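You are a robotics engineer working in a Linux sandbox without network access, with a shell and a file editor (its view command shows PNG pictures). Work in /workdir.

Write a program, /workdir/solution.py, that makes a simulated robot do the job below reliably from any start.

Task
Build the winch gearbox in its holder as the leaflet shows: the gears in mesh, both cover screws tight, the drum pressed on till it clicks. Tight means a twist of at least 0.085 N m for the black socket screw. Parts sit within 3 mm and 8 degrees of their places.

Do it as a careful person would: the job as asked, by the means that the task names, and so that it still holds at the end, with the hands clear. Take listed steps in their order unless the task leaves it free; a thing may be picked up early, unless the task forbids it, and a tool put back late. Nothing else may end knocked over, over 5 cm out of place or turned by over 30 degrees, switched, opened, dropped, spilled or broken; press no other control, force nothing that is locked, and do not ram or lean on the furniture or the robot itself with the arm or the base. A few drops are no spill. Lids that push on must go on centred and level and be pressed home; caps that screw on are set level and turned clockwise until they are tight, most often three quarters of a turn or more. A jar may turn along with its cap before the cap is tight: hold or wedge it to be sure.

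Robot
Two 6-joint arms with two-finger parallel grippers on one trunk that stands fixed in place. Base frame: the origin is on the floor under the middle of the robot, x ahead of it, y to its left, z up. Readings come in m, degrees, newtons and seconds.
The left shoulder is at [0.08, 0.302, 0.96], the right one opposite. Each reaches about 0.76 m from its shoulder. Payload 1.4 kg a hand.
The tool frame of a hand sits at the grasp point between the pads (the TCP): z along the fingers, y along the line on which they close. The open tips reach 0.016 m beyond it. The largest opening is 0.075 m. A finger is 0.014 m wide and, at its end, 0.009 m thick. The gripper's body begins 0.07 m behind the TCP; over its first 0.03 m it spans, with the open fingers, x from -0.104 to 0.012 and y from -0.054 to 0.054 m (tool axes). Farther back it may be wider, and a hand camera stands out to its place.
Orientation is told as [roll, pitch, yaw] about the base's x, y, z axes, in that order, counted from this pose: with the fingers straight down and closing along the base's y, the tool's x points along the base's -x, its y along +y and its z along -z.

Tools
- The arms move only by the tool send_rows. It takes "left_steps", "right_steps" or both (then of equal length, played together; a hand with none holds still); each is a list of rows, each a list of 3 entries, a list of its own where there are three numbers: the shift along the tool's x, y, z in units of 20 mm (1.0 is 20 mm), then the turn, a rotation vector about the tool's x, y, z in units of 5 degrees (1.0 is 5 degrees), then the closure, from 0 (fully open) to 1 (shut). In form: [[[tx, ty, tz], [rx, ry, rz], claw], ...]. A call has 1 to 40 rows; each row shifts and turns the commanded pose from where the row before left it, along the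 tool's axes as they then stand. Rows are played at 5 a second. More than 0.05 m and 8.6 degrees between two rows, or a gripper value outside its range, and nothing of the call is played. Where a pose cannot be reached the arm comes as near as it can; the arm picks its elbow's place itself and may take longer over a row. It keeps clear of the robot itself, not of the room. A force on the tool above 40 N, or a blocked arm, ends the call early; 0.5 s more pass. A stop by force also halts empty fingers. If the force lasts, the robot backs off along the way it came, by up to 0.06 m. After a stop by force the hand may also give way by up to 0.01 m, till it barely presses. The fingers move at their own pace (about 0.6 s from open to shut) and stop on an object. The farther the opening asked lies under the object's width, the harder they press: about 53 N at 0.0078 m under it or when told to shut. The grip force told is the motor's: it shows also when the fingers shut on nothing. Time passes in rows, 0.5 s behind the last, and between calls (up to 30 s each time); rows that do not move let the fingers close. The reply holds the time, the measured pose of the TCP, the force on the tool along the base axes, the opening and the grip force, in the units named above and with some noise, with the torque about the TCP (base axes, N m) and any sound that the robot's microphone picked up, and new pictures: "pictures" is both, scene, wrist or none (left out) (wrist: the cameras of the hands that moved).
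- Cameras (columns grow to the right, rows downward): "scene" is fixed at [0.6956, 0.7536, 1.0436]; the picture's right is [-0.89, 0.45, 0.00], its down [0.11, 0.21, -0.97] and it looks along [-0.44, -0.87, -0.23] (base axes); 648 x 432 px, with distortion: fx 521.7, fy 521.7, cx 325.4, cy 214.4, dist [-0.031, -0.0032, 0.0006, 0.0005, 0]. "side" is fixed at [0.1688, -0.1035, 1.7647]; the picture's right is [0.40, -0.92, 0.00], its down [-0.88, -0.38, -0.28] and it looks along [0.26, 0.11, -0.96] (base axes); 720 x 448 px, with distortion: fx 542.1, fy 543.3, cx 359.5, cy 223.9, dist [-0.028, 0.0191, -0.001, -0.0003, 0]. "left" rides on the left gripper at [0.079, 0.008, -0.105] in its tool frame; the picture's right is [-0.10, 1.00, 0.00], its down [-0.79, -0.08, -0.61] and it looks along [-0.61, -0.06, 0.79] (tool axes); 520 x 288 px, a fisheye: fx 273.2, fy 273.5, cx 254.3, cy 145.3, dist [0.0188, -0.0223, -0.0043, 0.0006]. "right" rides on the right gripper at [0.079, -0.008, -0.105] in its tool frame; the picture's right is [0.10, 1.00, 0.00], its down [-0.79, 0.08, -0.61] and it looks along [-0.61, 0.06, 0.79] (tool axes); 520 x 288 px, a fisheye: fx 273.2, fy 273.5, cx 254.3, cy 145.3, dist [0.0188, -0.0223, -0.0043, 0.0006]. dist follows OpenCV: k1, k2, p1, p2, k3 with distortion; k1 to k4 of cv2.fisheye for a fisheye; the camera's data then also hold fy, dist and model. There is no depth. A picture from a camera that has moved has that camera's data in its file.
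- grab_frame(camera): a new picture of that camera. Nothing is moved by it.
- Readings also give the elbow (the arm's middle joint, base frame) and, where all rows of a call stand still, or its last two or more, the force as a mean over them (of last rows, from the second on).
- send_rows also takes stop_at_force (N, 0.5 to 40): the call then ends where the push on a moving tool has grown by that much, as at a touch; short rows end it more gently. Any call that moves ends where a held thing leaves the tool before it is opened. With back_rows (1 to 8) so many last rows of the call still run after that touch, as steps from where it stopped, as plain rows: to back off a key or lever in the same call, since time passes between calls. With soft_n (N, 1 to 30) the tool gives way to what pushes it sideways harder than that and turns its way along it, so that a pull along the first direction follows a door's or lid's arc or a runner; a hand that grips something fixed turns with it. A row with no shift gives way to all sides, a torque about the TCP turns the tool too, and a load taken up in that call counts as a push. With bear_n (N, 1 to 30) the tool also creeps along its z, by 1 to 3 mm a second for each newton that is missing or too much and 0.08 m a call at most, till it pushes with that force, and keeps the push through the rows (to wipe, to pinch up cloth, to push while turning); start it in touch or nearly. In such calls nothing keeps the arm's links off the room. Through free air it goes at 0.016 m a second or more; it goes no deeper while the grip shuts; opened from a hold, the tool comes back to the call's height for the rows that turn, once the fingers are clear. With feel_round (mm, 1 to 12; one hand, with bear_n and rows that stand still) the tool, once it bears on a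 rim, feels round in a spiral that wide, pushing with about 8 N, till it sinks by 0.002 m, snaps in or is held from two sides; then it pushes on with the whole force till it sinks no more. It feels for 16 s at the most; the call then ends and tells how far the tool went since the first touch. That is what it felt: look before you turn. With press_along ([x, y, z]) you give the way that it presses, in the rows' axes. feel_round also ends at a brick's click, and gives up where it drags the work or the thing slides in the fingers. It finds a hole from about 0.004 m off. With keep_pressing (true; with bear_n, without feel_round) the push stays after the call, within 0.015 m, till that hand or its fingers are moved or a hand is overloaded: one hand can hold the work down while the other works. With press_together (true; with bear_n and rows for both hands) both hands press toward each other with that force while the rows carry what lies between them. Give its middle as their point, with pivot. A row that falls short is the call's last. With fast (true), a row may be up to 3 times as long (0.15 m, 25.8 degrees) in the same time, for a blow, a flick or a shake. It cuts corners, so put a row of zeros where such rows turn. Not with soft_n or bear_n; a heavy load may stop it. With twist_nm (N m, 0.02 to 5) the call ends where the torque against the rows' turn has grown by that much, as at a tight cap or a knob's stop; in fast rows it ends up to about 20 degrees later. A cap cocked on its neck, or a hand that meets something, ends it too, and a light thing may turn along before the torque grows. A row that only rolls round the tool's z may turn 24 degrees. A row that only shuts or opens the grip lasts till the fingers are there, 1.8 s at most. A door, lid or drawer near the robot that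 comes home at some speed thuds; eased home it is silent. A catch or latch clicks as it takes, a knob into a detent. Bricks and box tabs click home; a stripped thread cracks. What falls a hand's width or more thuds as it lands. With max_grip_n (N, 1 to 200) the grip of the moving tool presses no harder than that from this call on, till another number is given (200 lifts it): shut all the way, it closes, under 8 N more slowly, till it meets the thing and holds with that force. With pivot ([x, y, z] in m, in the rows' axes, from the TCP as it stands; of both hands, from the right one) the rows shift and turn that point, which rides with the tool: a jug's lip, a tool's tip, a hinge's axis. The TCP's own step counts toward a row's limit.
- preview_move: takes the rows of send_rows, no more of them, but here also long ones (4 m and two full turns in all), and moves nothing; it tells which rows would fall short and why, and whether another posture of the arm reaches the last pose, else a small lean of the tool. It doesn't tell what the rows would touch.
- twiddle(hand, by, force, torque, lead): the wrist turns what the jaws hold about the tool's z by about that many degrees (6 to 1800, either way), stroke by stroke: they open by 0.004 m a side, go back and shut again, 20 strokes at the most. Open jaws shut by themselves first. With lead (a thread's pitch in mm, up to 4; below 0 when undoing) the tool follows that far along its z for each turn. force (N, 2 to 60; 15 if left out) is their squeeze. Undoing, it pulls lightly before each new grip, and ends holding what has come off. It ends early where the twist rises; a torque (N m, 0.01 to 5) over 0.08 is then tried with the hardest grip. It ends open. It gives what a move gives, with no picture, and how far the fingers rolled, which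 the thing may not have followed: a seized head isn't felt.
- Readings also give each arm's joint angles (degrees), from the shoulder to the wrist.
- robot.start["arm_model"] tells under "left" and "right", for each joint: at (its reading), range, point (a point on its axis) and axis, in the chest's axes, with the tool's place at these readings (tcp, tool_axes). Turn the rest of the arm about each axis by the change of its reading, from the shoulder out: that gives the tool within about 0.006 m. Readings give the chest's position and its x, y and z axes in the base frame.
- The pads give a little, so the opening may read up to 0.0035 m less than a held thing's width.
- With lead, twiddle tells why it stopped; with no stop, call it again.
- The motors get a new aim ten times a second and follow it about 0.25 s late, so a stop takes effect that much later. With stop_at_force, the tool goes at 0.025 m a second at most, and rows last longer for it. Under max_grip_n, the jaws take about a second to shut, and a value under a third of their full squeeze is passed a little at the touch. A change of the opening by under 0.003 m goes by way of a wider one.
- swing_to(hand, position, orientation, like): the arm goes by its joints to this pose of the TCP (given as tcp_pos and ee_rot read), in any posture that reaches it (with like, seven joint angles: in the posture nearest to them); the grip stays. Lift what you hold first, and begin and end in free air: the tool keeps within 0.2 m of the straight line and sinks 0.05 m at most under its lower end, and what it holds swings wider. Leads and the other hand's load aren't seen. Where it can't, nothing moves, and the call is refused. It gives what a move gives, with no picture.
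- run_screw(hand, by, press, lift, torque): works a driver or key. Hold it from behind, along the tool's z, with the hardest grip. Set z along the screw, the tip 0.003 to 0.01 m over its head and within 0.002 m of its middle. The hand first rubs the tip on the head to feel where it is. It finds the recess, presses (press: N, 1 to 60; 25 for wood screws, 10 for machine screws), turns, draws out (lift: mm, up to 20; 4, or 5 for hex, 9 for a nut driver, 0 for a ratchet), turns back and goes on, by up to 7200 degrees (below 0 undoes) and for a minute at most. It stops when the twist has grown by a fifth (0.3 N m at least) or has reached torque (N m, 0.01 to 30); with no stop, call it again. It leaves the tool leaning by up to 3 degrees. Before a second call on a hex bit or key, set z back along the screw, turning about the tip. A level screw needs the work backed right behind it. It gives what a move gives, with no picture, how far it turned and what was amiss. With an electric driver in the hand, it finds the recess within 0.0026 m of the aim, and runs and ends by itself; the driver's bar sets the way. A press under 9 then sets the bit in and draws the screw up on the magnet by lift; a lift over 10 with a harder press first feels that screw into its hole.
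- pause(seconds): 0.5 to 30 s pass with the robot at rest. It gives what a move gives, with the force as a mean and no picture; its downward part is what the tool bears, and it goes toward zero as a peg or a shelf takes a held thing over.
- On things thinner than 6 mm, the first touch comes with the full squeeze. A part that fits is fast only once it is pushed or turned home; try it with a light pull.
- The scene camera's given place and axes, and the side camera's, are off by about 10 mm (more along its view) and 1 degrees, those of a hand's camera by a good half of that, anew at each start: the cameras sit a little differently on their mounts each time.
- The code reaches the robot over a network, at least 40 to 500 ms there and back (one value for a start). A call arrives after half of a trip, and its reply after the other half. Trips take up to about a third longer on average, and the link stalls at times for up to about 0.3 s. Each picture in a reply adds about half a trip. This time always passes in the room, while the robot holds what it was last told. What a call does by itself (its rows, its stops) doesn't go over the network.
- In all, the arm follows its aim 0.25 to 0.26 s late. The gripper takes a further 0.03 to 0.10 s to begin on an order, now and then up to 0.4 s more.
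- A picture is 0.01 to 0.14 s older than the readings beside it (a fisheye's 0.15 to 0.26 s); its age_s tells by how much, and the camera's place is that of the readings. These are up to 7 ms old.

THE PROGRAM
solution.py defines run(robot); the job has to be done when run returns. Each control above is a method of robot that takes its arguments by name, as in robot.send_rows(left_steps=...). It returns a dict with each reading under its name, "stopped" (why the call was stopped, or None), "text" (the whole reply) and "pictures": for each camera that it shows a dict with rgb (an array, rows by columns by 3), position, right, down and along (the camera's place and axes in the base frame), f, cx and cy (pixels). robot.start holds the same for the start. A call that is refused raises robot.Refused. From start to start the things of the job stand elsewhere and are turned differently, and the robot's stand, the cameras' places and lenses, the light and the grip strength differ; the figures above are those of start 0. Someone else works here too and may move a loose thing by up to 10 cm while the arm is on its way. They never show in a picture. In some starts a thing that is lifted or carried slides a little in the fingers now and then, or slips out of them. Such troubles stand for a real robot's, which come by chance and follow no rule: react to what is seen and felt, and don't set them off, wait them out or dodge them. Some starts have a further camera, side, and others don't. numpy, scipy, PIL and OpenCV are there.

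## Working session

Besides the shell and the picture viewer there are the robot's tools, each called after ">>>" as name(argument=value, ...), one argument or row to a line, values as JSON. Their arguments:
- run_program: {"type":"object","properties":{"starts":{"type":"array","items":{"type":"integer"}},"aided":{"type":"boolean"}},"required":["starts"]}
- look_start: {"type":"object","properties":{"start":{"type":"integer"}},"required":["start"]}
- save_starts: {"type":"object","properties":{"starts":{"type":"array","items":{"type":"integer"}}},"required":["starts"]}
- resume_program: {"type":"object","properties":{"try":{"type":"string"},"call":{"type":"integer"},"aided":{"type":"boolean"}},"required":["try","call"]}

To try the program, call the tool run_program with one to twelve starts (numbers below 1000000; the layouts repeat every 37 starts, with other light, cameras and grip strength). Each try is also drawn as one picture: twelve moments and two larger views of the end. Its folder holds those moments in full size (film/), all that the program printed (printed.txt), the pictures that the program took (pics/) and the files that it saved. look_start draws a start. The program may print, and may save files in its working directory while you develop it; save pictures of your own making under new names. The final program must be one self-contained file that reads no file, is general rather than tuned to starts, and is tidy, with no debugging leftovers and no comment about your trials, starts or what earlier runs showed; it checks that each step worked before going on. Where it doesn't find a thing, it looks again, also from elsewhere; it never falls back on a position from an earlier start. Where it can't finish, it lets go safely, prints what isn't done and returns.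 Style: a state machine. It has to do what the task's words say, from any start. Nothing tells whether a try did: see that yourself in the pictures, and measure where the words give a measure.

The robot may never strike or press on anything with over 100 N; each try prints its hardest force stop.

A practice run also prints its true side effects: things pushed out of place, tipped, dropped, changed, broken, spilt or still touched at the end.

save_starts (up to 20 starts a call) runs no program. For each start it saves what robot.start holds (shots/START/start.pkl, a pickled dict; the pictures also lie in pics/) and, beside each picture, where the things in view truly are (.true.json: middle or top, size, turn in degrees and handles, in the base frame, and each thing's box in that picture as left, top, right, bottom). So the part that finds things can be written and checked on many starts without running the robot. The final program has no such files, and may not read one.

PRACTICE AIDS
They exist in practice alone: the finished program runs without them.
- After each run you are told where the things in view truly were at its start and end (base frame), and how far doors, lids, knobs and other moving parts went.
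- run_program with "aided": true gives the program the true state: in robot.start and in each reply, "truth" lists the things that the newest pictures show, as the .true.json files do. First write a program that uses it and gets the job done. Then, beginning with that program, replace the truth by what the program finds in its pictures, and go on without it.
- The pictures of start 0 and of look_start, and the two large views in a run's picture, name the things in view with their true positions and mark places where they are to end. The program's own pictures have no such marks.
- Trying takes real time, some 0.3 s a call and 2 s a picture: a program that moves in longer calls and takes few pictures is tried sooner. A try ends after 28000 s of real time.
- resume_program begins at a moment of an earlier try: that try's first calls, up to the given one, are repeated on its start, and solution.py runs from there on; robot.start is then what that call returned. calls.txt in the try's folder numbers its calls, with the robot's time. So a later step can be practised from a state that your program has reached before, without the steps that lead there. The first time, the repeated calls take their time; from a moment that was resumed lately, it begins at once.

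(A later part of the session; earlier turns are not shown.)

```bash
cd /workdir && cat src/a_geom.py src/c_arm.py src/d_shapes.py
```

```text
"""Builds the winch gearbox in its holder, in the order of the leaflet.

The hand cameras find their own place from the grid of the cutting mat, and
that corrects the arms' readings. Each part is found by its colour, measured
by its edges, carried on a path that is checked against a model of the table
top, put in by sight and touch, and looked at again before the next step.
Lengths are in metres, angles in degrees unless a name says otherwise.
"""
import collections
import copy
import functools
import itertools

import cv2
import numpy as np

MM = 0.001
TABLE = 0.740                       # height of the table top
MAT = TABLE + 0.5 * MM              # height of the cutting mat's face
GRID = 0.020                        # pitch of the lines on the mat
UP = np.array([0.0, 0.0, 1.0])
FINGERS_DOWN = np.diag([-1.0, 1.0, -1.0])
NEXT, LAST = np.array([1, 2, 0]), np.array([2, 0, 1])
HANDS = ('left', 'right')
SIDE = {'left': 1.0, 'right': -1.0}


class Trouble(Exception):
    """A step did not go as it should; the text says what was seen or felt."""


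# --------------------------------------------------------------------------
# Poses
# --------------------------------------------------------------------------

def norm(v):
    return np.sqrt(np.square(v).sum(-1))


def unit(v):
    return v / (norm(v)[..., None] + 1e-12)


def cross(a, b):
    return a.take(NEXT, -1) * b.take(LAST, -1) - a.take(LAST, -1) * b.take(NEXT, -1)


def turn(rotvec):
    return cv2.Rodrigues(np.asarray(rotvec, float))[0]


def rotvec(R):
    return cv2.Rodrigues(R)[0].ravel()


def angle_between(A, B):
    return np.degrees(np.arccos(np.clip((np.trace(A.T @ B) - 1) / 2, -1, 1)))


def wrap(angle, period=360.0):
    return (angle + period / 2) % period - period / 2


def spin(yaw):
    return turn(UP * np.radians(yaw))


def attitude(yaw, tilt, roll=0.0):
    """Tool axes: the fingers lean by tilt toward the heading yaw, and by roll to its left."""
    return spin(yaw) @ turn([np.radians(roll), 0, 0]) @ turn([0, -np.radians(tilt), 0]) @ FINGERS_DOWN


def at(xy, z):
    return np.array([xy[0], xy[1], z], float)


class Pose:
    """A frame: its origin p, and its axes as the columns of R."""

    def __init__(self, p, R=None):
        self.p = np.array(p, float)
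        self.R = np.eye(3) if R is None else np.array(R, float)

    def __matmul__(self, other):
        if isinstance(other, Pose):
            return Pose(self.p + self.R @ other.p, self.R @ other.R)
        return np.asarray(other) @ self.R.T + self.p

    def inv(self):
        return Pose(-self.R.T @ self.p, self.R.T)

    def shifted(self, shift):
        return Pose(self.p + shift, self.R)

    def nudged(self, step):
        """Turned about its origin by step[:3] (radians) and shifted by step[3:]."""
        return Pose(self.p + step[3:], turn(step[:3]) @ self.R)

    def minus(self, other):
        return np.concatenate([rotvec(self.R @ other.R.T), self.p - other.p])

    def toward(self, other, share):
        return self.nudged(other.minus(self) * share)

    @property
    def yaw(self):
        """Heading of a tool frame, told by its closing axis."""
        return np.degrees(np.arctan2(-self.R[0, 1], self.R[1, 1]))

    @property
    def tilt(self):
        return np.degrees(np.arctan2(-self.R[2, 0], -self.R[2, 2]))

    @property
    def roll(self):
        return np.degrees(np.arcsin(self.R[2, 1]))


# --------------------------------------------------------------------------
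# The arms
# --------------------------------------------------------------------------

UPPER_ARM, FOREARM, WRIST_LINK = 0.264, 0.2522, 0.074
WRIST_IN_TOOL = np.array([-0.044, 0.0, -0.1663])
ELBOW_CRANK = 13.76
PLAY = 0.009                                # radians: more than the play of the first joint
BEAM_CORNER = np.array([0.142, 0.833])      # x and z of the front top edge of the robot's trunk
HAND_BALLS = np.array([[85, 0, -115, 38], [-12, 23, -50, 47], [-12, -23, -50, 47]]) * MM
SQUARES = np.array([[i, j, 0] for i in range(-2, 3) for j in range(-2, 3)]) * GRID


def arm_base(hand):
    return np.array([0.06, 0.3 * SIDE[hand], 0.96])


def posture(hand, pose):
    """Points on the six joint axes, those axes, and how far the pose is within reach.

    The last is a length: the least of what is left of the arm's stretch, of the room before
    the trunk and of the joints' ranges, with a degree counted as two millimetres.
    """
    base, wrist, fingers = arm_base(hand), pose @ WRIST_IN_TOOL, pose.R[:, 2]
    out = unit(at(wrist - base, 0))
    pitch = np.array([-out[1], out[0], 0.0])
    link = unit(fingers - pitch * (fingers @ pitch))
    shoulder, knuckle = base + 0.02 * out, wrist - WRIST_LINK * link
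    span = norm(knuckle - shoulder)
    reach = min(span, UPPER_ARM + FOREARM - 1e-5)
    upper = (np.arctan2((knuckle - shoulder) @ out, knuckle[2] - shoulder[2])
             - np.arccos(min(1, (UPPER_ARM ** 2 + reach ** 2 - FOREARM ** 2) / (2 * UPPER_ARM * reach))))
    bend = np.arccos((reach ** 2 - UPPER_ARM ** 2 - FOREARM ** 2) / (2 * UPPER_ARM * FOREARM))
    elbow = shoulder + UPPER_ARM * (np.sin(upper) * out + np.cos(upper) * UP)
    swivel = cross(pitch, link)
    elbow_angle = np.degrees(bend) + ELBOW_CRANK
    wrist_angle = wrap(np.degrees(np.arctan2(link @ out, link[2]) - upper) - elbow_angle)
    roll_angle = np.degrees(np.arccos(np.clip(swivel @ pose.R[:, 0], -1, 1)))
    across = -SIDE[hand] * np.degrees(np.arctan2(out[1], out[0]))
    beam = norm(np.maximum((pose @ HAND_BALLS[:, :3])[:, ::2] - BEAM_CORNER, 0)) - HAND_BALLS[:, 3]
    spare = min(UPPER_ARM + FOREARM - span, beam.min(),
                2 * MM * min(170 - elbow_angle, 88 - abs(wrist_angle), 118 - roll_angle, 66 - across))
    return (np.array([base, shoulder, elbow, knuckle, wrist, wrist]),
            np.array([UP, pitch, pitch, pitch, swivel, fingers]), spare)


class Correction:
    """Maps the pose that an arm reads to its true pose over the mat; learnt from pictures.

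    Its terms are six joint offsets, the sag of four joints under their load, and a small
    turn and shift of the tool and a shift of the base.
    """
    MEAN = np.r_[np.zeros(6), np.radians([0.02, 0.15, 0.5, 0.4]), np.zeros(9)]
    SIGMA = np.r_[np.radians([0.5, 0.5, 0.8, 1.6, 1.5, 1.5, 0.03, 0.12, 0.2, 0.3, 0.35, 0.35, 0.35]),
                  np.array([1.5, 1.5, 1.5, 20, 20, 2]) * MM]
    MASSES = np.array([1.0, 1.0, 0.45, 0.4, 0.7])
    SCATTER = np.diag(np.square(np.r_[np.radians([0.28] * 3), [1.0 * MM] * 3]))

    def __init__(self, hand):
        self.hand = hand
        self.terms = self.MEAN.copy()
        self.covariance = np.diag(self.SIGMA ** 2)
        self.latest = None

    def model(self, read):
        """The true pose by the terms alone, and how it changes with them."""
        points, axes, _ = posture(self.hand, read)
        centres = np.array([(points[1] + points[2]) / 2, (points[2] + points[3]) / 2,
                            0.3 * points[3] + 0.7 * points[4], points[4], read @ np.array([-0.04, 0, -0.1])])
        moments = (cross(UP, axes[1:5, None]) * (centres - points[1:5, None])).sum(2)
        loads = -9.81 * np.triu(moments) @ self.MASSES
        angles = self.terms[:6] + np.r_[0, self.terms[6:10] * loads, 0]
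        pose = read @ Pose(self.terms[13:16], turn(self.terms[10:13]))
        for point, axis, angle in zip(points[::-1], axes[::-1], angles[::-1]):
            R = turn(axis * angle)
            pose = Pose(point - R @ point, R) @ pose
        joints = np.r_[axes.T, cross(axes, pose.p - points).T]
        tool = np.kron(np.eye(2), pose.R)
        return pose.shifted(self.terms[16:]), np.c_[joints, joints[:, 1:5] * loads, tool, np.eye(6)[:, 3:]]

    def true(self, read):
        pose = self.model(read)[0]
        if self.latest is None:
            return pose
        where, rest = self.latest
        away = norm(read.p - where.p) + angle_between(read.R, where.R) * 2 * MM
        return pose.nudged(rest * np.exp(-(away / 0.06) ** 2))

    def read(self, true, rounds=4):
        """The reading at which the tool truly has this pose."""
        pose = true
        for _ in range(rounds):
            pose = pose.nudged(true.minus(self.true(pose)))
        return pose

    def doubt(self, read):
        J = self.model(read)[1]
        return J @ self.covariance @ J.T + self.SCATTER

    def learn(self, read, seen, covariance):
        """Takes in a pose that is known but for whole squares of the grid; None if it can't be."""
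        pose, J = self.model(read)
        spread = J @ self.covariance @ J.T + self.SCATTER + covariance
        expected = self.true(read)
        misses = np.array([seen.shifted(shift).minus(expected) for shift in SQUARES])
        surprises = (misses * np.linalg.solve(spread, misses.T).T).sum(1)
        if surprises.min() > 70:
            return None
        seen = seen.shifted(SQUARES[surprises.argmin()])
        miss = seen.minus(pose)
        gain = self.covariance @ J.T @ np.linalg.inv(spread * max(1, miss @ np.linalg.solve(spread, miss) / 15))
        self.terms = self.terms + gain @ miss
        self.covariance = self.covariance - gain @ J @ self.covariance
        self.latest = read, seen.minus(self.model(read)[0])
        return seen


class Arm:
    """One arm with its gripper and camera. All poses given to it and by it are true poses."""

    def __init__(self, robot, hand):
        self.robot, self.hand = robot, hand
        self.correction = Correction(hand)
        self.reply = robot.start
        self.aim = self.reading()
        self.claw = 0.0
        self.nominal = self.reading().inv() @ camera_pose(robot.start['pictures'][hand])
        self.mount = None
        self.barred = []            # poses that have proved to be of no use
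        self.clicked = False        # whether a catch has been heard since this was last cleared

    def value(self, name):
        return self.reply[f'{self.hand}_{name}']

    def reading(self):
        about_x, about_y, about_z = (turn(v) for v in np.diag(np.radians(self.value('ee_rot'))))
        return Pose(self.value('tcp_pos'), about_z @ about_y @ about_x @ FINGERS_DOWN)

    @property
    def pose(self):
        return self.correction.true(self.reading())

    @property
    def width(self):
        return self.value('gripper_width')

    @property
    def force(self):
        return np.array(self.reply.get(f'{self.hand}_mean force', self.value('wrist_force')))

    def spare(self, pose, rise=0.0):
        """How far a pose is within reach, and the one so much above it."""
        read = self.correction.read(pose, 1)
        return min(posture(self.hand, read.shifted(UP * z))[2] for z in {0.0, rise})

    def beside(self, pose):
        """A pose from which the way to this one takes up the first joint's play, always to the same side."""
        return pose.shifted(cross(pose.p - arm_base(self.hand), UP) * PLAY)

    def rows(self, start, goal, step, swing=8.0):
        """Rows that lead straight from one commanded pose to another."""
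        local = start.inv() @ goal
        twist = rotvec(local.R)
        count = int(np.ceil(max(norm(local.p) / step, np.degrees(norm(twist)) / swing, 1e-6)))
        return [[(turn(-twist * k / count) @ local.p / count / 0.02).tolist(),
                 (np.degrees(twist) / count / 5).tolist(), self.claw] for k in range(count)]

    def still(self, count):
        return [[[0, 0, 0], [0, 0, 0], self.claw]] * count

    def send(self, rows, aim=None, **options):
        """Plays rows, and tells why they were stopped. aim is where they leave the command."""
        for k in range(0, len(rows), 40):
            self.reply = self.robot.send_rows(**{f'{self.hand}_steps': rows[k:k + 40]}, **options)
            self.clicked |= any(sound in str(self.reply.get('heard')) for sound in ('snap', 'click'))
            if self.reply['stopped']:
                break
        lost = aim is None or self.reply['stopped'] or 'out of reach' in self.reply['text']
        self.aim = self.reading() if lost else aim
        if 'left the tool' in (self.reply['stopped'] or ''):
            raise Trouble('the part has slipped out of the fingers')
        return self.reply['stopped']

    def path(self, poses, step, swing=8.0):
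        """Rows through these poses, and the commanded pose at their end."""
        rows, aim = [], self.aim
        for pose in poses:
            goal = self.correction.read(pose)
            rows += self.rows(aim, goal, step, swing)
            aim = goal
        return rows, aim

    def can_pass(self, poses):
        """Whether the robot says that the arm would get through these poses."""
        rows, _ = self.path(poses[::-(1 + len(poses) // 40)][::-1], 1.0, 180)
        return 'fall short' not in self.robot.preview_move(**{f'{self.hand}_steps': rows})['text']

    def move(self, *poses, step=0.03, learn=0.0, **options):
        """Goes through the poses on straight lines, in free air; why it was stopped, if it was.

        The joints' friction leaves the hand off its command. What it leaves after a way down
        repeats itself, and the share learn of it is taken out of the ways that follow.
        """
        stopped = self.send(*self.path(poses, step), **options)
        now = self.reading()
        self.aim = self.aim.toward(now, 0.8 if norm(self.aim.p - now.p) > 4.5 * MM else learn)
        return stopped

    def touch(self, depth, force):
        """Goes slowly straight down, by depth at the most; whether the hand met something."""
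        start = self.aim
        goal = self.shifted_aim(-UP * depth)
        stopped = self.send(self.rows(start, goal, 1.5 * MM), goal, stop_at_force=force)
        if stopped:
            now = self.reading()
            self.aim = start.toward(goal, (start.p[2] - now.p[2]) / (start.p[2] - goal.p[2])).toward(now, 0.3)
        return bool(stopped)

    def shifted_aim(self, way):
        now = self.reading()
        return self.aim.nudged(self.correction.read(self.correction.true(now).shifted(way)).minus(now))

    def shift(self, way, step=2 * MM, settle=0, **options):
        """Goes on by this way from where the command stands."""
        aim = self.shifted_aim(way)
        return self.send(self.rows(self.aim, aim, step) + self.still(settle), aim, **options)

    def roll(self, angle, swing, width=None, **options):
        """Turns the tool about its own z, by swing degrees a row; with width, it sets the fingers first."""
        if width is not None:
            self.claw = 1 - width / OPENING
        count = int(np.ceil(abs(angle) / swing))
        rows = self.still(2 * (width is not None)) + [[[0, 0, 0], [0, 0, angle / count / 5], self.claw]] * count
        return self.send(rows, self.aim @ Pose([0, 0, 0], spin(angle)), **options)

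    def wiggle(self, point, yaws, sink=0.0, **options):
        """Turns through these angles about the upright line through a point, sinking at the start."""
        now = self.reading()
        true = self.correction.true(now)
        rows, aim = [], self.aim
        for count, yaw in enumerate(yaws, 1):
            pose = Pose(point + spin(yaw) @ (true.p - point) - UP * sink * min(1, count / 3), spin(yaw) @ true.R)
            goal = self.aim.nudged(self.correction.read(pose).minus(now))
            rows += self.rows(aim, goal, 0.01)
            aim = goal
        return self.send(rows, aim, **options)

    def set_opening(self, width, **options):
        self.claw = float(np.clip(1 - width / OPENING, 0, 1))
        return self.send(self.still(2), self.aim, **options)

    def snap(self):
        """A picture with the pose that the arm reads. Pictures are late, so the arm rests for a row first."""
        self.send(self.still(1), self.aim, pictures='wrist')
        return dict(self.reply['pictures'][self.hand], read=self.reading())

    def look(self, picture=None):
        """A picture with the camera's true pose. What it tells is learnt by the correction."""
        picture = picture or self.snap()
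        read = picture['read']
        tool = self.correction.true(read)
        shot = Shot(picture, tool @ self.mount)
        shot.hidden = gripper_mask(shot, tool, self.width)
        lever = np.eye(6)
        lever[3:, :3] = cross(np.eye(3), shot.pose.p - tool.p).T
        doubt = lever @ self.correction.doubt(read) @ lever.T
        found = locate_on_grid(shot, 2.5 * np.sqrt(np.diag(doubt)))
        back = np.linalg.inv(lever)
        seen = found and self.correction.learn(read, found[0] @ self.mount.inv(), back @ found[1] @ back.T)
        shot.located = seen is not None
        shot.tool = seen or tool
        shot.pose = shot.tool @ self.mount
        return shot


# --------------------------------------------------------------------------
# The shapes of the parts, and fitting them to pictures
# --------------------------------------------------------------------------

CORNERS = np.array([[-1, -1], [-1, 1], [1, 1], [1, -1]])


def ring(radius, z, count=24, centre=(0.0, 0.0)):
    """Points and tangents on a level circle."""
    a = np.arange(count) * 2 * np.pi / count
    return (at(centre, z) + radius * np.c_[np.cos(a), np.sin(a), 0 * a], np.c_[-np.sin(a), np.cos(a), 0 * a])


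def line(a, b, count=8):
    """Points and tangents on a straight edge, without its ends."""
    a, b = np.array(a, float), np.array(b, float)
    return a + (b - a) * np.linspace(0.1, 0.9, count)[:, None], np.tile(unit(b - a), (count, 1))


def box(half, low, high, centre=(0.0, 0.0)):
    """The corners of an upright box."""
    return np.array([at(centre + corner * half, z) for corner in CORNERS for z in (low, high)])


def joined(edges):
    return np.concatenate([e[0] for e in edges]), np.concatenate([e[1] for e in edges])


class Round:
    """A part that is round about its upright axis, given in millimetres from its foot.

    steps are its cylinders (radius, bottom, top); teeth reach beyond those named in toothed.
    """

    def __init__(self, steps, bore=0.0, toothed=()):
        self.steps = np.array(steps, float) * MM
        self.bore = bore * MM
        self.outer = self.steps.copy()
        self.outer[list(toothed), 0] += 1.5 * MM
        self.smooth = np.delete(self.steps, list(toothed), 0)
        self.height = self.steps[-1, 2]
        self.radius = self.outer[:, 0].max()

    def outline(self, eye):
        """The edges seen from eye, all in the part's own frame."""
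        edges = [ring(self.bore, self.height)] if self.bore else []
        for r, low, high in self.smooth:
            edges += [ring(r, z, 24 if r < 0.012 else 48) for z in (low, high)]
            for side in (-1, 1):
                a = np.arctan2(eye[1], eye[0]) + side * np.arccos(r / max(r, norm(eye[:2])))
                flank = r * np.array([np.cos(a), np.sin(a)])
                edges.append(line(at(flank, low), at(flank, high), 1 + int((high - low) / (1.2 * MM))))
        points, tangents = joined(edges)
        d = eye - points + 1e-9
        seen = np.ones(len(points), bool)
        for r, low, high in self.steps:
            t0, t1 = np.sort([(z - points[:, 2]) / d[:, 2] for z in (low + 0.05 * MM, high - 0.05 * MM)], 0)
            t0 = np.maximum(t0, 0)
            t = np.clip(-(points * d)[:, :2].sum(1) / (norm(d[:, :2]) ** 2 + 1e-12), t0, t1)
            seen &= (t1 <= t0) | (norm((points + t[:, None] * d)[:, :2]) > r - 0.05 * MM)
        return points[seen], tangents[seen]

    def solids(self):
        """Points on each of its cylinders."""
        return [np.r_[ring(r, low)[0], ring(r, high)[0]] for r, low, high in self.outer]

    def skin(self):
        return np.concatenate(self.solids() + [np.zeros((1, 3))])


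# The case, in a frame on the table under its middle; its length runs along y.
CASE_HALF = np.array([27, 66]) * MM
FLOOR, POST_TOP = 16 * MM, 42 * MM
POST_HALF, POST_SPAN = 14 * MM, np.array([51, 65]) * MM
IN, MID, OUT = 38 * MM, 8 * MM, -22 * MM
SCREW_HOLES = (58 * MM, -58 * MM)
CASE_SOLIDS = [box(CASE_HALF, 4 * MM, FLOOR)] + [
    box((POST_HALF, np.ptp(POST_SPAN) / 2), FLOOR, POST_TOP, (0, s * POST_SPAN.mean())) for s in (-1, 1)]
HOLDER = [box(np.array(half) * MM, 0, top * MM, np.array(centre) * side * MM) for side in (-1, 1)
          for half, top, centre in (((3, 72), 12, (29, 0)), ((32, 3), 12, (0, 69)), ((32, 7), 6, (0, 78)))]
HOLDER_HALF = np.array([37, 87]) * MM

# The block with the shafts and the key, and the cover's rest, in frames of the same kind.
BLOCK_HALF, BLOCK_TOP, HOLE_FLOOR = np.array([26, 104]) * MM, 24 * MM, 8 * MM
BLOCK_HOLES, KEY_HOLE = np.array([85, 51, 17, -17, -51]) * MM, -85 * MM
BLOCK = box(BLOCK_HALF, 0, BLOCK_TOP)
KEY_STEM = box((5 * MM, 5 * MM), 0, 80 * MM, (0, KEY_HOLE))
KEY_HANDLE = box((34 * MM, 8 * MM), 78 * MM, 94 * MM, (0, KEY_HOLE))
REST_TOP = 10 * MM
REST_BARS = [box((32 * MM, 5 * MM), 0, REST_TOP, (0, y)) for y in (-43 * MM, 43 * MM)]

# The robot's own trunk, in the base frame.
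TRUNK = box((0.073, 0.46), TABLE, 0.868, (0.073, 0))


class Cover:
    """The clear plate, in a frame under its middle with the case's axes."""
    height = 6 * MM
    radius = norm(CASE_HALF)

    def outline(self, eye):
        edges = [ring(3.3 * MM, self.height, 12, (0, y)) for y in (IN, MID, OUT) + SCREW_HOLES]
        for a, b in zip(CORNERS * CASE_HALF, np.roll(CORNERS, 1, 0) * CASE_HALF):
            facing = (eye[:2] - a) @ (a + b) > 0
            edges.append(line(at(a, self.height * (not facing)), at(b, self.height * (not facing)),
                              int(norm(a - b) / (2.5 * MM))))
        return joined(edges)

    def solids(self):
        return [box(CASE_HALF, 0, self.height)]

    def skin(self):
        return np.array([at(CASE_HALF * (x, y), 0) for x in np.linspace(-1, 1, 5) for y in np.linspace(-1, 1, 11)])


SHAPES = {
    'bush': Round([(5.7, 0, 8), (8.4, 8, 13.5)], bore=3.1),
    'short shaft': Round([(3, 0, 43)]),
    'long shaft': Round([(3, 0, 58)]),
    'spacer': Round([(5.5, 0, 9)], bore=3.2),
    'orange gear': Round([(22.5, 0, 9), (7.5, 9, 18)], bore=3.1, toothed=(0, 1)),
    'pinion': Round([(7.5, 0, 9), (5.4, 9, 18)], bore=3.0, toothed=(0,)),
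    'blue gear': Round([(22.5, 0, 9)], bore=3.1, toothed=(0,)),
    'cover': Cover(),
    'screw': Round([(2.8, 0, 10), (4.8, 10, 16)]),
    'drum': Round([(15, 0, 2), (8.5, 2, 20), (15, 20, 22)]),
}
SHAFTS = ('short shaft', 'long shaft')
REVERSIBLE = SHAFTS + ('spacer',)

# The angles from upright at which each part can come to rest on a level face.
LEANS = {kind: (0,) for kind in SHAPES} | {
    'bush': (0, 71, 180), 'short shaft': (90,), 'long shaft': (90,), 'spacer': (0, 90),
    'pinion': (0, 90, 180), 'screw': (0, 75, 180), 'drum': (0, 90)}


def case_outline(eye):
    w = CASE_HALF[0]
    edges = [ring(6 * MM, FLOOR, centre=(0, y)) for y in (IN, MID, OUT)]
    edges += [ring(2.75 * MM, POST_TOP, 16, (0, y)) for y in SCREW_HOLES]
    for s in (-1, 1):
        edges.append(line([s * w, -0.05, FLOOR], [s * w, 0.05, FLOOR], 30))
        for y in POST_SPAN * s:
            edges.append(line([-POST_HALF, y, POST_TOP], [POST_HALF, y, POST_TOP], 12))
        for x in (-POST_HALF, POST_HALF):
            edges.append(line([x, s * POST_SPAN[0], POST_TOP], [x, s * POST_SPAN[1], POST_TOP]))
    return joined(edges)


def block_outline(eye):
    corners = [at(corner * BLOCK_HALF, BLOCK_TOP) for corner in CORNERS]
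    edges = [line(a, b, int(norm(a - b) / (4 * MM))) for a, b in zip(corners, np.roll(corners, 1, 0))]
    return joined(edges + [ring(3.3 * MM, BLOCK_TOP, 12, (0, y)) for y in BLOCK_HOLES])


def above(shape, level):
    """The outline of a shape without what lies under a level of its own frame."""
    def outline(eye):
        points, tangents = shape.outline(eye)
        return points[points[:, 2] >= level], tangents[points[:, 2] >= level]
    return outline


def freedom(turns=(0, 0, 0), shifts=(0, 0, 0), axes=np.eye(3)):
    """Covariance of a pose that may be off by these degrees and millimetres along the axes."""
    B = np.kron(np.eye(2), axes)
    return B @ np.diag(np.square(np.r_[np.radians(turns), np.array(shifts) * MM] + 1e-6)) @ B.T


def align(shot, outline, pose, covariance, search=0):
    """The pose that lays an outline on the picture's edges, and the share of it found there.

    With search, the best of the shifts up to that many sigmas is taken as the start.
    """
    def edges_at(pose):
        points, tangents = outline(pose.inv() @ shot.pose.p)
        points = pose @ points
        uv, normals = shot.across(points, tangents @ pose.R.T)
        seen = shot.shows(uv)
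        points, uv, normals = points[seen], uv[seen], normals[seen]
        slope = np.array([((shot.project(points + d * 1e-5) - uv) * normals).sum(1) for d in np.eye(3)]).T / 1e-5
        return uv, normals, np.c_[cross(points - pose.p, slope), slope]

    prior, stiffness = pose, np.linalg.inv(covariance)
    uv, normals, J = edges_at(pose)
    if len(uv) < 12:
        return pose, 0.0
    if search:
        pose = pose.shifted(best_shift(shot, pose, outline, covariance[3:, 3:] * search ** 2))
    for reach in (3, 2, 1.5, 1.5):
        uv, normals, J = edges_at(pose)
        if len(uv) < 12:
            return pose, 0.0
        offset, contrast = shot.edges(uv, normals, reach)
        weight = 4 * np.clip(contrast / 12, 0, 1) ** 2 / (1 + (offset * 3 / reach) ** 2) ** 2
        H = (J.T * weight) @ J + stiffness
        pose = pose.nudged(np.linalg.solve(H, J.T @ (weight * offset) - stiffness @ pose.minus(prior)))
    return pose, float(np.mean((abs(offset) < 0.7) * np.clip(contrast / 10, 0, 1)))


def best_shift(shot, pose, outline, spread):
    """The shift within the ellipsoid spread at which the outline meets the most contrast."""
    points, tangents = outline(pose.inv() @ shot.pose.p)
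    points = pose @ points
    normals = shot.across(points, tangents @ pose.R.T)[1]
    sizes, axes = np.linalg.eigh(spread)
    pixel = norm(pose.p - shot.pose.p) / shot.focal[0]
    counts = np.minimum(np.ceil(np.sqrt(sizes[1:]) / pixel / 1.2), 14).astype(int)
    grid = np.stack(np.meshgrid(*(np.linspace(-1, 1, 2 * n + 1) for n in counts)), -1).reshape(-1, 2)
    grid = grid[norm(grid) <= 1]
    shifts = (grid * np.sqrt(sizes[1:])) @ axes[:, 1:].T
    uv = shot.project(points + shifts[:, None])
    contrast = norm(sample(shot.rgb, uv + normals) - sample(shot.rgb, uv - normals))
    merit = (np.sqrt(np.minimum(contrast, 60)) * shot.shows(uv)).mean(1)
    return shifts[np.argmax(merit * (1 - 0.1 * norm(grid) ** 2))]
```

```bash
cd /workdir && cat src/g_plan.py src/e_relief.py
```

```text
# --------------------------------------------------------------------------
# How to take a part, where to put it, and the way there
# --------------------------------------------------------------------------

# A step of the leaflet: the part, its place along the case, and the heights over the table
# at which its foot enters and at which it is seated.
Step = collections.namedtuple('Step', 'kind place entry seat')
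LEAFLET = [Step(kind, place, entry * MM, seat * MM) for kind, place, entry, seat in (
    ('bush', IN, 16, 8), ('bush', OUT, 16, 8), ('bush', MID, 16, 8),
    ('short shaft', IN, 21.5, 7.5), ('short shaft', MID, 21.5, 7.5), ('long shaft', OUT, 21.5, 7.5),
    ('spacer', OUT, 65.5, 21.5), ('orange gear', MID, 50.5, 21.5), ('pinion', IN, 50.5, 21.5),
    ('blue gear', OUT, 65.5, 30.5), ('cover', 0, 65.5, 42),
    ('screw', SCREW_HOLES[0], 48, 42), ('screw', SCREW_HOLES[1], 48, 42), ('drum', OUT, 65.5, 52))]

# How far over a part's foot the fingertips end, its width there, and the least and the most
# that the fingers may lean when it is fitted.
Grip = collections.namedtuple('Grip', 'height width least most')
GRIPS = {kind: Grip(height * MM, width * MM, *leans) for kind, height, width, *leans in (
    ('bush', 8.4, 17, -15, 25), ('short shaft', 31, 6, -50, 50), ('long shaft', 46, 6, -50, 50),
    ('spacer', 2, 11, 0, 15), ('orange gear', 10.5, 18, 0, 15), ('pinion', 10.5, 11, 0, 15),
    ('blue gear', 2, 48, 0, 15), ('cover', 1, 54, 0, 15), ('screw', 10.7, 10, -15, 25), ('drum', 8, 30, -7, 15))}
# The same for parts on their side or head, with the fingertips a little under that point of the axis.
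LYING_GRIPS = {kind: Grip(height * MM, width * MM, -lean, lean) for kind, height, width, lean in (
    ('bush', 6.7, 17, 0), ('short shaft', 35, 6, 50), ('long shaft', 50, 6, 50), ('spacer', 1.5, 11, 0),
    ('pinion', 1.5, 18, 0), ('screw', 11.5, 10, 35), ('drum', 17, 30, 0))}
STEADY_TILT = 8                     # at this lean, a load from below does not bend the wrist aside
TILTS = (STEADY_TILT, 12, 15, 20, 25, 30, 40, 47, 50), (4, 0, -7, -14)
PORCH = 0.255                       # from this x on, the hand can turn clear of the trunk
TRUNK_SHADE = 0.165                 # short of this x, the trunk is in a hand camera's view
LET_GO = 7 * MM                     # how much wider than a part the fingers open to leave it


def lying(thing):
    return thing.lean > 45 and thing.kind in LYING_GRIPS


def grip_of(thing):
    return (LYING_GRIPS if lying(thing) else GRIPS)[thing.kind]


def grip_point(thing):
    """Where a part is gripped, in its own frame. The cover is held by the hole that meets its shaft first."""
    return at((0, (OUT + 5 * MM) * (thing.kind == 'cover')), grip_of(thing).height)


def may_lean(thing, tilt):
    return grip_of(thing).least - 1 < tilt < grip_of(thing).most + 1


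def grasp_of(thing, yaw, tilt, roll=0.0):
    """The tool's pose for gripping a thing, with the heading counted from the thing's own."""
    grip, slope = grip_of(thing), np.sin(np.radians(abs(roll)))
    point = thing.pose @ grip_point(thing)
    if lying(thing):
        point[2] = max(point[2] - 4.5 * MM, thing.underside + 0.3 * MM)
    else:
        point[2] = max(point[2], TABLE + 1.2 * MM + (grip.width / 2 + 14 * MM) * slope)
    return tips_at(point, attitude(thing.pose.yaw + yaw, tilt, roll))


def between_pads(thing, tool):
    """The pose in the tool frame that a part takes once the pads have squeezed it."""
    held, point = tool.inv() @ thing.pose, grip_point(thing)
    R = held.R
    for k in (2, 1) if thing.kind == 'cover' else (2,):
        R = turn(cross(R[:, k], unit(R[:, k] * [1, 0, 1]))) @ R
    return Pose((held @ point) * [1, 0, 1] - R @ point, R)


def swivel(arm, pose):
    """The tool's heading, counted from the direction in which the arm reaches out."""
    out = pose.p - arm_base(arm.hand)
    return wrap(pose.yaw - np.degrees(np.arctan2(out[1], out[0])))


def clear_view(arm, relief, pose, points):
    """The share of the points to which the camera has a clear line with the tool at this pose."""
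    eye = pose @ arm.mount.p
    return relief.seen(eye, points) * (eye[0] > TRUNK_SHADE)


def rate(arm, relief, pose, widths, rise, sight):
    """How good a pose is by reach, room and the view of the points sight; -inf if impossible."""
    if abs(swivel(arm, pose)) > 125 or posture(arm.hand, pose)[2] < -0.025:
        return -np.inf
    if any(norm(pose.p - other.p) < 0.015 and angle_between(pose.R, other.R) < 20 for other in arm.barred):
        return -np.inf
    spare = arm.spare(pose, rise)
    room = relief.room(pose, *widths) if spare > 3 * MM else 0
    if not room:
        return -np.inf
    view = clear_view(arm, relief, pose.shifted(UP * rise / 2), sight)
    across = max(0, -SIDE[arm.hand] * pose.p[1])
    return (min(spare / 0.03, 1) - (min(spare - 0.016, 0) / 0.008) ** 2 + min(np.log(room), 1.8) + 2 * view
            - (swivel(arm, pose) / 110) ** 2 / 2 - 5 * across)


class Plan:
    """Which arm takes a thing and how, and the pose in which the thing is to be left."""

    def __init__(self, arm, thing, angles, opening):
        self.arm, self.thing, self.angles, self.opening = arm, thing, angles, opening
        self.width = grip_of(thing).width
        self.merit = self.goal = self.step = None
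        self.blind = False          # whether the hand won't see the thing well as it takes it

    def grasp(self):
        return grasp_of(self.thing, *self.angles)

    def held(self):
        return between_pads(self.thing, self.grasp())


def best(plans):
    return max((plan for plan in plans if plan and plan.merit > -np.inf), key=lambda plan: plan.merit, default=None)


def rim_of(thing):
    """Points around a thing where it is gripped."""
    return ring(grip_of(thing).width / 2, 0, 8)[0] + thing.pose @ np.maximum(grip_point(thing), (-1, -1, 3 * MM))


def plan_grasp(arm, thing, relief, tilt, roll=0, askew=False):
    """The best way for this arm to take the thing with this lean of the fingers, or None."""
    width, sight = grip_of(thing).width, rim_of(thing)
    if thing.kind == 'cover':
        ways = [(side + skew, abs(skew)) for side in (-90, 90) for skew in (range(-25, 26, 5) if askew else (0,))]
    elif 8 < thing.lean < 172:
        ways = [(end + skew, abs(skew)) for end in (0, 180) for skew in (range(-45, 46, 15) if askew else (0,))]
    else:
        ways = [(yaw, 0) for yaw in range(-180, 180, 6 if askew else 12)]
    for spread in (14 * MM, 8 * MM, 4 * MM)[:2 if thing.upright else 3]:
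        plans = []
        for yaw, skew in ways:
            across = (width + 14 * MM * np.sin(np.radians(skew))) / np.cos(np.radians(skew))
            plan = Plan(arm, thing, (yaw, tilt, roll), min(across + spread, OPENING))
            grasp = plan.grasp()
            steady = grasp.R @ attitude(0, STEADY_TILT)[2]
            slant = np.degrees(np.arccos(np.clip(steady @ thing.pose.R[:, 2], -1, 1)))
            plan.merit = (rate(arm, relief, grasp, (width, plan.opening), 0.02, sight)
                          - 0.04 * (slant + skew + 2 * abs(roll)) + 50 * spread)
            plans.append(plan)
        plan = best(plans)
        if plan:
            plan.blind = not thing.upright or clear_view(arm, relief, plan.grasp().shifted(UP * 0.01), sight) < 0.7
            return plan
    return None


def plan_goal(plan, held, goals, rise, relief):
    """The merit and the pose of the best of these goals for a part that is held so."""
    arm, widths = plan.arm, (plan.width, plan.width + LET_GO)
    sight = ring(5 * MM, min(rise, 0.01), 8)[0] + goals[0].p
    goals = [goal for goal in goals if abs(swivel(arm, goal @ held.inv())) < 88] or goals
    return max(((rate(arm, relief, goal @ held.inv(), widths, rise, sight), goal) for goal in goals),
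               key=lambda rated: rated[0])


def plan_fitting(arms, bench, thing, step):
    """The best way to take a thing straight to its seat, or None."""
    around = bench.relief([thing])
    within = bench.relief([thing] + bench.at_place(step.place))
    seats = [bench.case @ Pose([0, step.place, step.seat], spin(yaw))
             for yaw in range(0, 360, 360 if thing.kind == 'cover' else 12)]
    plans = []
    for arm, tilts in itertools.product(arms, TILTS):
        for tilt in (tilt for tilt in tilts if may_lean(thing, tilt - thing.lean)):
            plan = plan_grasp(arm, thing, around, tilt)
            if plan and may_lean(thing, (seats[0] @ plan.held().inv()).tilt):
                merit, plan.goal = plan_goal(plan, plan.held(), seats, step.entry - step.seat + 0.015, within)
                plan.merit, plan.step = plan.merit + merit, step
                if plan.merit > -np.inf and any(p.arm is arm and p.merit > plan.merit for p in plans):
                    break
                plans.append(plan)
    return best(plans)


def free_spots(bench, thing, relief):
    """Some places on the mat with room for the thing and the fingers, the handiest first."""
    taken = (relief.layers[1][::2, ::2] > 0) | ~bench.mat
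    free = cv2.distanceTransform(np.uint8(~taken), cv2.DIST_L2, 5)[::4, ::4] * CELL
    spots = CELLS[::4, ::4] + UP * TABLE
    need = min(thing.shape.radius, CASE_HALF[0]) + 0.012
    out = np.min([norm(spots[..., :2] - arm_base(hand)[:2]) for hand in HANDS], 0)
    handy = 0.4 if thing.upright else 0.5
    cost = 3 * abs(out - handy) + norm(spots - thing.pose.p) - 6 * np.minimum(free, need + 0.035)
    kept = []
    for spot in spots[free > need][np.argsort(cost[free > need])]:
        if len(kept) < 14 and all(norm(spot - other) > 0.03 for other in kept):
            kept.append(spot)
    return kept


def leaving(plan, held):
    """The pose over the origin in which to let go of a part, so that it rests as upright as it can."""
    width = plan.width + LET_GO

    def rated(R):
        part = Thing(plan.thing.kind, Pose([0, 0, 0], R)).on_level(0)
        drop = max(0, (headroom(width) - (part.pose @ held.inv() @ gripper_skin(width))[:, 2]).max() + 0.2 * MM)
        rest = part.rested().lean
        return rest + abs(part.lean - rest) + 3 * drop / MM, part.pose.shifted(UP * drop)

    turns = [np.eye(3)] + [attitude(0, tilt) @ held.R for tilt in range(-28, 46, 2)]
    return min(map(rated, turns), key=lambda option: option[0])[1]


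def places_aside(plan, held, bench, relief):
    """Poses on free places of the mat in which to leave a part that is held so.

    One that stays on its side is turned with its foot away from the arm.
    """
    left, skin = leaving(plan, held), plan.thing.shape.skin()
    for spot in free_spots(bench, plan.thing, relief):
        goals = [Pose(spot + left.p, spin(yaw) @ left.R) for yaw in range(-180, 180, 15)]
        goals = [goal for goal in goals if relief.lift(goal @ skin) < 0.5 * MM
                 and (goal.R[2, 2] > 0.7 or goal.R[:2, 2] @ (spot - arm_base(plan.arm.hand))[:2] < 0.02)]
        if goals:
            merit, goal = plan_goal(plan, held, goals, 0.02, relief)
            if merit > -np.inf:
                yield goal


def plans_aside(arms, bench, thing):
    """Ways to set a thing down on a free place of the mat."""
    relief = bench.relief([thing])
    plans = (list(filter(None, (plan_grasp(arm, thing, relief, tilt) for arm in arms for tilt in sum(TILTS, (-21,)))))
             or list(filter(None, (plan_grasp(arm, thing, relief, tilt, roll, True) for arm in arms
                                   for tilt in (-20, -10, 20, 30, 40, 45, 50) for roll in (-10, -5, 0, 5, 10)))))
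    for plan in sorted(plans, key=lambda plan: -plan.merit)[:3]:
        for plan.goal in places_aside(plan, plan.held(), bench, relief):
            yield plan


def plan_staging(arms, bench, thing, step):
    """A way to set a thing down where it can be taken up for its step; failing that, to shift a fallen one."""
    for plan in itertools.islice(plans_aside(arms, bench, thing), 8):
        there = Thing(thing.kind, plan.goal).rested()
        if plan_fitting(arms, bench.with_moved(thing, there), there, step):
            return plan
    return None if thing.upright else next(plans_aside(arms, bench, thing), None)


def plan_step(arms, bench, step):
    """The next thing to do for a step of the leaflet, or None."""
    things = bench.of_kind(step.kind)
    for rider in bench.loose if step.kind == 'cover' else ():
        if rider.underside > things[0].underside + MM and covers(things[0].pose, CASE_HALF, rider.middle):
            return next(plans_aside(arms, bench, rider), None)
    reversible = [thing for thing in things if thing.kind in REVERSIBLE and not thing.upright]
    for planner in (plan_fitting, plan_staging):
        for choice in (things, reversible):
            plan = best(planner(arms, bench, thing, step) for thing in choice)
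            if plan:
                return plan
            for thing in reversible:
                thing.reverse()
    return None


def plan_views(arms, bench, thing):
    """An arm, and two poses from which it has the thing in clear view from different sides."""
    relief, middle, options = bench.relief([thing]), thing.middle, []
    for arm in arms:
        views, ahead = [], -swivel(arm, Pose(middle))
        for yaw, tilt in itertools.product(range(-100, 101, 20), (0, -15, 20)):
            R = attitude(ahead + yaw, tilt)
            line_of_sight = R @ arm.mount.R @ unit(np.array([0, -0.22, 1]))
            for away in (0.18, 0.21, 0.25):
                point = middle - line_of_sight * away - R @ arm.mount.p
                pose = within_reach(arm, Pose(np.maximum(point, (PORCH, -1, 0)), R))
                x, y, z = (pose @ arm.mount).inv() @ middle
                framed = abs(x) < 0.6 * z and -0.42 * z < y < (0.25 if abs(x) < 0.12 * z else -0.08) * z
                if framed and arm.spare(pose) > 0 and relief.lift(pose @ gripper_skin(OPENING)) < -0.012:
                    views.append((3 * clear_view(arm, relief, pose, rim_of(thing)) - 8 * z - (yaw / 110) ** 2 / 2
                                  - 0.01 * abs(tilt) - 5 * max(0, -SIDE[arm.hand] * pose.p[1]), yaw, pose))
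                    break
        options += [(a[0] + b[0] + min(abs(a[1] - b[1]), 80) / 50, arm, [a[2], b[2]])
                    for a, b in itertools.combinations(views, 2)]
    if not options:
        raise Trouble(f'there is no view of the {thing.kind}')
    return max(options, key=lambda option: option[0])[1:]


def within_reach(arm, pose):
    """The pose, drawn toward the middle of the arm's range as far as it needs to be reached."""
    base = arm_base(arm.hand)
    middle = at(base + 0.33 * unit(unit(at(pose.p - base, 0)) + [0.5, 0, 0]), min(pose.p[2] + 0.02, TABLE + 0.14))
    for _ in range(12):
        lack = 4 * MM - arm.spare(pose)
        if lack < 0:
            break
        pose = pose.shifted(unit(middle - pose.p) * min(lack + 2 * MM, 0.03))
    return pose


def between(arm, start, goal):
    """Poses on the line from start to goal, between which the wrist turns the way that it can."""
    turns = swivel(arm, start), swivel(arm, goal)
    leans = np.array([[start.tilt, start.roll], [goal.tilt, goal.roll]])
    count = 2 + int(max(norm(goal.p - start.p) / 0.035, norm(leans[1] - leans[0]) / 6,
                        (abs(turns[1] - turns[0]) + abs(wrap(goal.yaw - turns[1] - start.yaw + turns[0]))) / 9))
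    for share in np.linspace(0, 1, count):
        point = start.p + (goal.p - start.p) * share
        yaw = turns[0] + (turns[1] - turns[0]) * share - swivel(arm, Pose(point))
        yield Pose(point, attitude(yaw, *(leans[0] + (leans[1] - leans[0]) * share)))


def way_over(arm, start, goal, relief, skin):
    """Poses on a level way from over start to over goal, on which the skin clears everything.

    Close to the trunk the hand does not turn: it goes straight out from there, and straight in.
    """
    porches = [pose.shifted([max(0, PORCH - pose.p[0]) * (pose.p[2] < TRUNK[:, 2].max()), 0, 0]) for pose in (start, goal)]
    course = [start, *between(arm, *porches), goal]
    level = TABLE
    for _ in range(3):
        poses = [within_reach(arm, Pose(at(pose.p, max(pose.p[2], level)), pose.R)) for pose in course]
        lacks = [relief.lift(pose @ skin) + 0.012 for pose in poses]
        if max(lacks) < MM:
            break
        level = max(max(level, pose.p[2]) + lack for pose, lack in zip(poses, lacks) if lack > 0)
    return poses


def way_up(arm, pose, level):
    """Poses from this one up to a level, as straight as the arm's reach allows, in growing steps."""
    poses, step = [pose], 4 * MM
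    while (height := pose.p[2] + step) < level:
        pose = Pose(at(poses[-1].p, height), pose.R)
        poses.append(within_reach(arm, pose))
        step = min(1.3 * step, 0.018)
    return poses


def head_grasp(screw, yaw):
    """The tool's pose for turning a screw in the cover by its head."""
    return Pose(at(screw.pose.p, TABLE + POST_TOP + Cover.height + 2.5 * MM + HEEL[2]), attitude(yaw, 0))


def plan_turning(arms, bench, screw):
    """The arm, and the headings from and to which its upright fingers can turn a screw clockwise."""
    relief, width = bench.relief([screw]), GRIPS['screw'].width
    point = head_grasp(screw, 0).p
    yaws, options = np.arange(-130, 131, 10), []
    for arm in arms:
        ahead = -swivel(arm, Pose(point))
        merits = np.array([rate(arm, relief, head_grasp(screw, ahead + yaw), (width, width + 9 * MM), 0.02,
                                point[None]) for yaw in yaws])
        options += [(merits[k:k + count].mean() + 0.5 * count, arm, ahead + yaws[k + count - 1], ahead + yaws[k])
                    for count in range(4, 14) for k in range(len(yaws) - count + 1)]
    merit, *plan = max(options, key=lambda option: option[0])
    if merit == -np.inf:
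        raise Trouble('there is no room to turn the screw')
    return plan


class Hunt:
    """Where a hole may lie around its measured place, given where a part did not go in."""
    SPOTS = np.stack(np.meshgrid(*[np.arange(-16, 17) * 0.25 * MM] * 2, [0], indexing='ij'), -1)[:, :, 0]
    CAPTURE = 0.9 * MM

    def __init__(self, yaw, doubt):
        """The pads centre a part from the sides, so there is more doubt along the heading yaw."""
        local = self.SPOTS @ spin(yaw) / doubt
        self.odds = np.exp(-norm(local / (1, 0.7, 1)) ** 2 / 2) + 0.08 * np.exp(-norm(local / (2.5, 1.5, 1)) ** 2 / 2)

    def missed(self, offset):
        self.odds *= 1 - 0.85 * np.exp(-(norm(self.SPOTS - at(offset, 0)) / self.CAPTURE) ** 4)

    def chances(self):
        return cv2.GaussianBlur(self.odds, (0, 0), 2.4).ravel()

    def best(self):
        return self.SPOTS.reshape(-1, 3)[self.chances().argmax()]

    def promising(self, offset):
        away, chances = norm(self.SPOTS - at(offset, 0)).ravel(), self.chances()
        return away.min() < MM and chances[away.argmin()] > 0.25 * chances.max()
# --------------------------------------------------------------------------
# Room for the gripper
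# --------------------------------------------------------------------------

# What each finger touches with: boxes of (lower end, upper end, front, thickness), tool frame.
FINGER_BOXES = np.array([[15.8, 4.3, -6.5, 9.3], [4.3, -11.2, -33, 10.3], [-11.2, -13.4, -33, 16],
                         [-13.4, -33, -54, 18.3], [-33, -47, -83, 24], [-47, -70, -104, 27]]) * MM
HEEL = np.array([7.5, 0, 15.8]) * MM        # the fingertips' corner toward the camera
TOE = np.array([-6.5, 0, 15.8]) * MM        # and the one away from it
BODY_BOXES = np.array([[[-104, -54, -100], [12, 54, -70]], [[-80, -36, -200], [-8, 36, -100]],
                       [[0, -14, -135], [80, 14, -112]], [[68, -24, -142], [95, 24, -100]],
                       [[95, -24, -142], [110, 24, -112]]]) * MM


def box_skin(low, high, step):
    """Points on the faces of a box."""
    counts = np.ceil((np.array(high) - low) / step).astype(int) + 1
    index = np.indices(counts).reshape(3, -1).T
    index = index[((index == 0) | (index == counts - 1)).any(1)]
    return low + index * (np.array(high) - low) / (counts - 1)


@functools.lru_cache(maxsize=None)
def gripper_skin(width):
    """Points on the gripper at this opening."""
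    half = width / 2
    finger = [box_skin([front, half, top], [HEEL[0], half + thick, end], 4 * MM if end > -0.02 else 7 * MM)
              for end, top, front, thick in FINGER_BOXES]
    finger = np.concatenate(finger)
    return np.concatenate([finger, finger * [1, -1, 1]] + [box_skin(*b, 9 * MM) for b in BODY_BOXES])


@functools.lru_cache(maxsize=None)
def headroom(width):
    """The room that each point of gripper_skin is to keep under it."""
    return np.interp(-gripper_skin(width)[:, 2], np.array([-5, -4, 30, 70]) * MM, np.array([0, 1.5, 3, 8]) * MM)


def tips_at(point, R):
    """The tool's pose with the fingertips' lowest corner level with point, and their pads over it."""
    tilt = Pose(point, R).tilt
    corner, ahead = (HEEL, 1) if tilt > -1 else (TOE, -1)
    return Pose(point + cross(UP, R[:, 1]) * ahead * np.interp(abs(tilt), (0, 20), (6.5, 4)) * MM - R @ corner, R)


class Relief:
    """The height of everything on the table, in cells of a millimetre."""
    CORNER, SIZE = np.array([0.0, -0.55]), (900, 1150)
    MARGINS = (1, 2, 3, 5, 8, 12)

    def __init__(self, ground, solids):
        """ground is a coarser map of heights in millimetres; solids are sets of points."""
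        heights = cv2.resize(ground, self.SIZE[::-1], interpolation=cv2.INTER_NEAREST)
        layer = np.zeros_like(heights)
        for points in sorted(solids, key=lambda points: points[:, 2].max()):
            cells = np.rint((points[:, :2] - self.CORNER)[:, ::-1] / MM * 8).astype(np.int32)
            cv2.fillConvexPoly(layer, cv2.convexHull(cells), round((points[:, 2].max() - TABLE) / MM), shift=3)
        self.layers = {m: cv2.dilate(np.maximum(heights, layer), disc(m)) for m in self.MARGINS}

    def under(self, points, margin):
        cells = np.rint((points[..., :2] - self.CORNER) / MM).astype(int)
        rows, columns = (np.clip(cells[..., k], 0, self.SIZE[k] - 1) for k in (0, 1))
        return TABLE + self.layers[margin][rows, columns] * MM

    def room(self, pose, *widths):
        """Millimetres that the gripper has to its sides at this pose, at each opening; 0 if none."""
        points = pose @ np.concatenate([gripper_skin(w) for w in widths])
        points[:, 2] -= np.concatenate([headroom(w) for w in widths])
        room = 0
        for margin in self.MARGINS:
            if (points[:, 2] < self.under(points, margin)).any():
                break
            room = margin
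        return room

    def lift(self, points):
        """How far the points have to rise to pass over everything."""
        return (self.under(points, self.MARGINS[-1]) - points[..., 2]).max()

    def seen(self, eye, points):
        """The share of the points to which the eye has a clear line."""
        way = np.arange(6, 135, 3)[:, None, None] * MM
        lines = points + unit(eye - points) * way
        return np.mean((lines[..., 2] > self.under(lines, 1) - MM).all(0))
```

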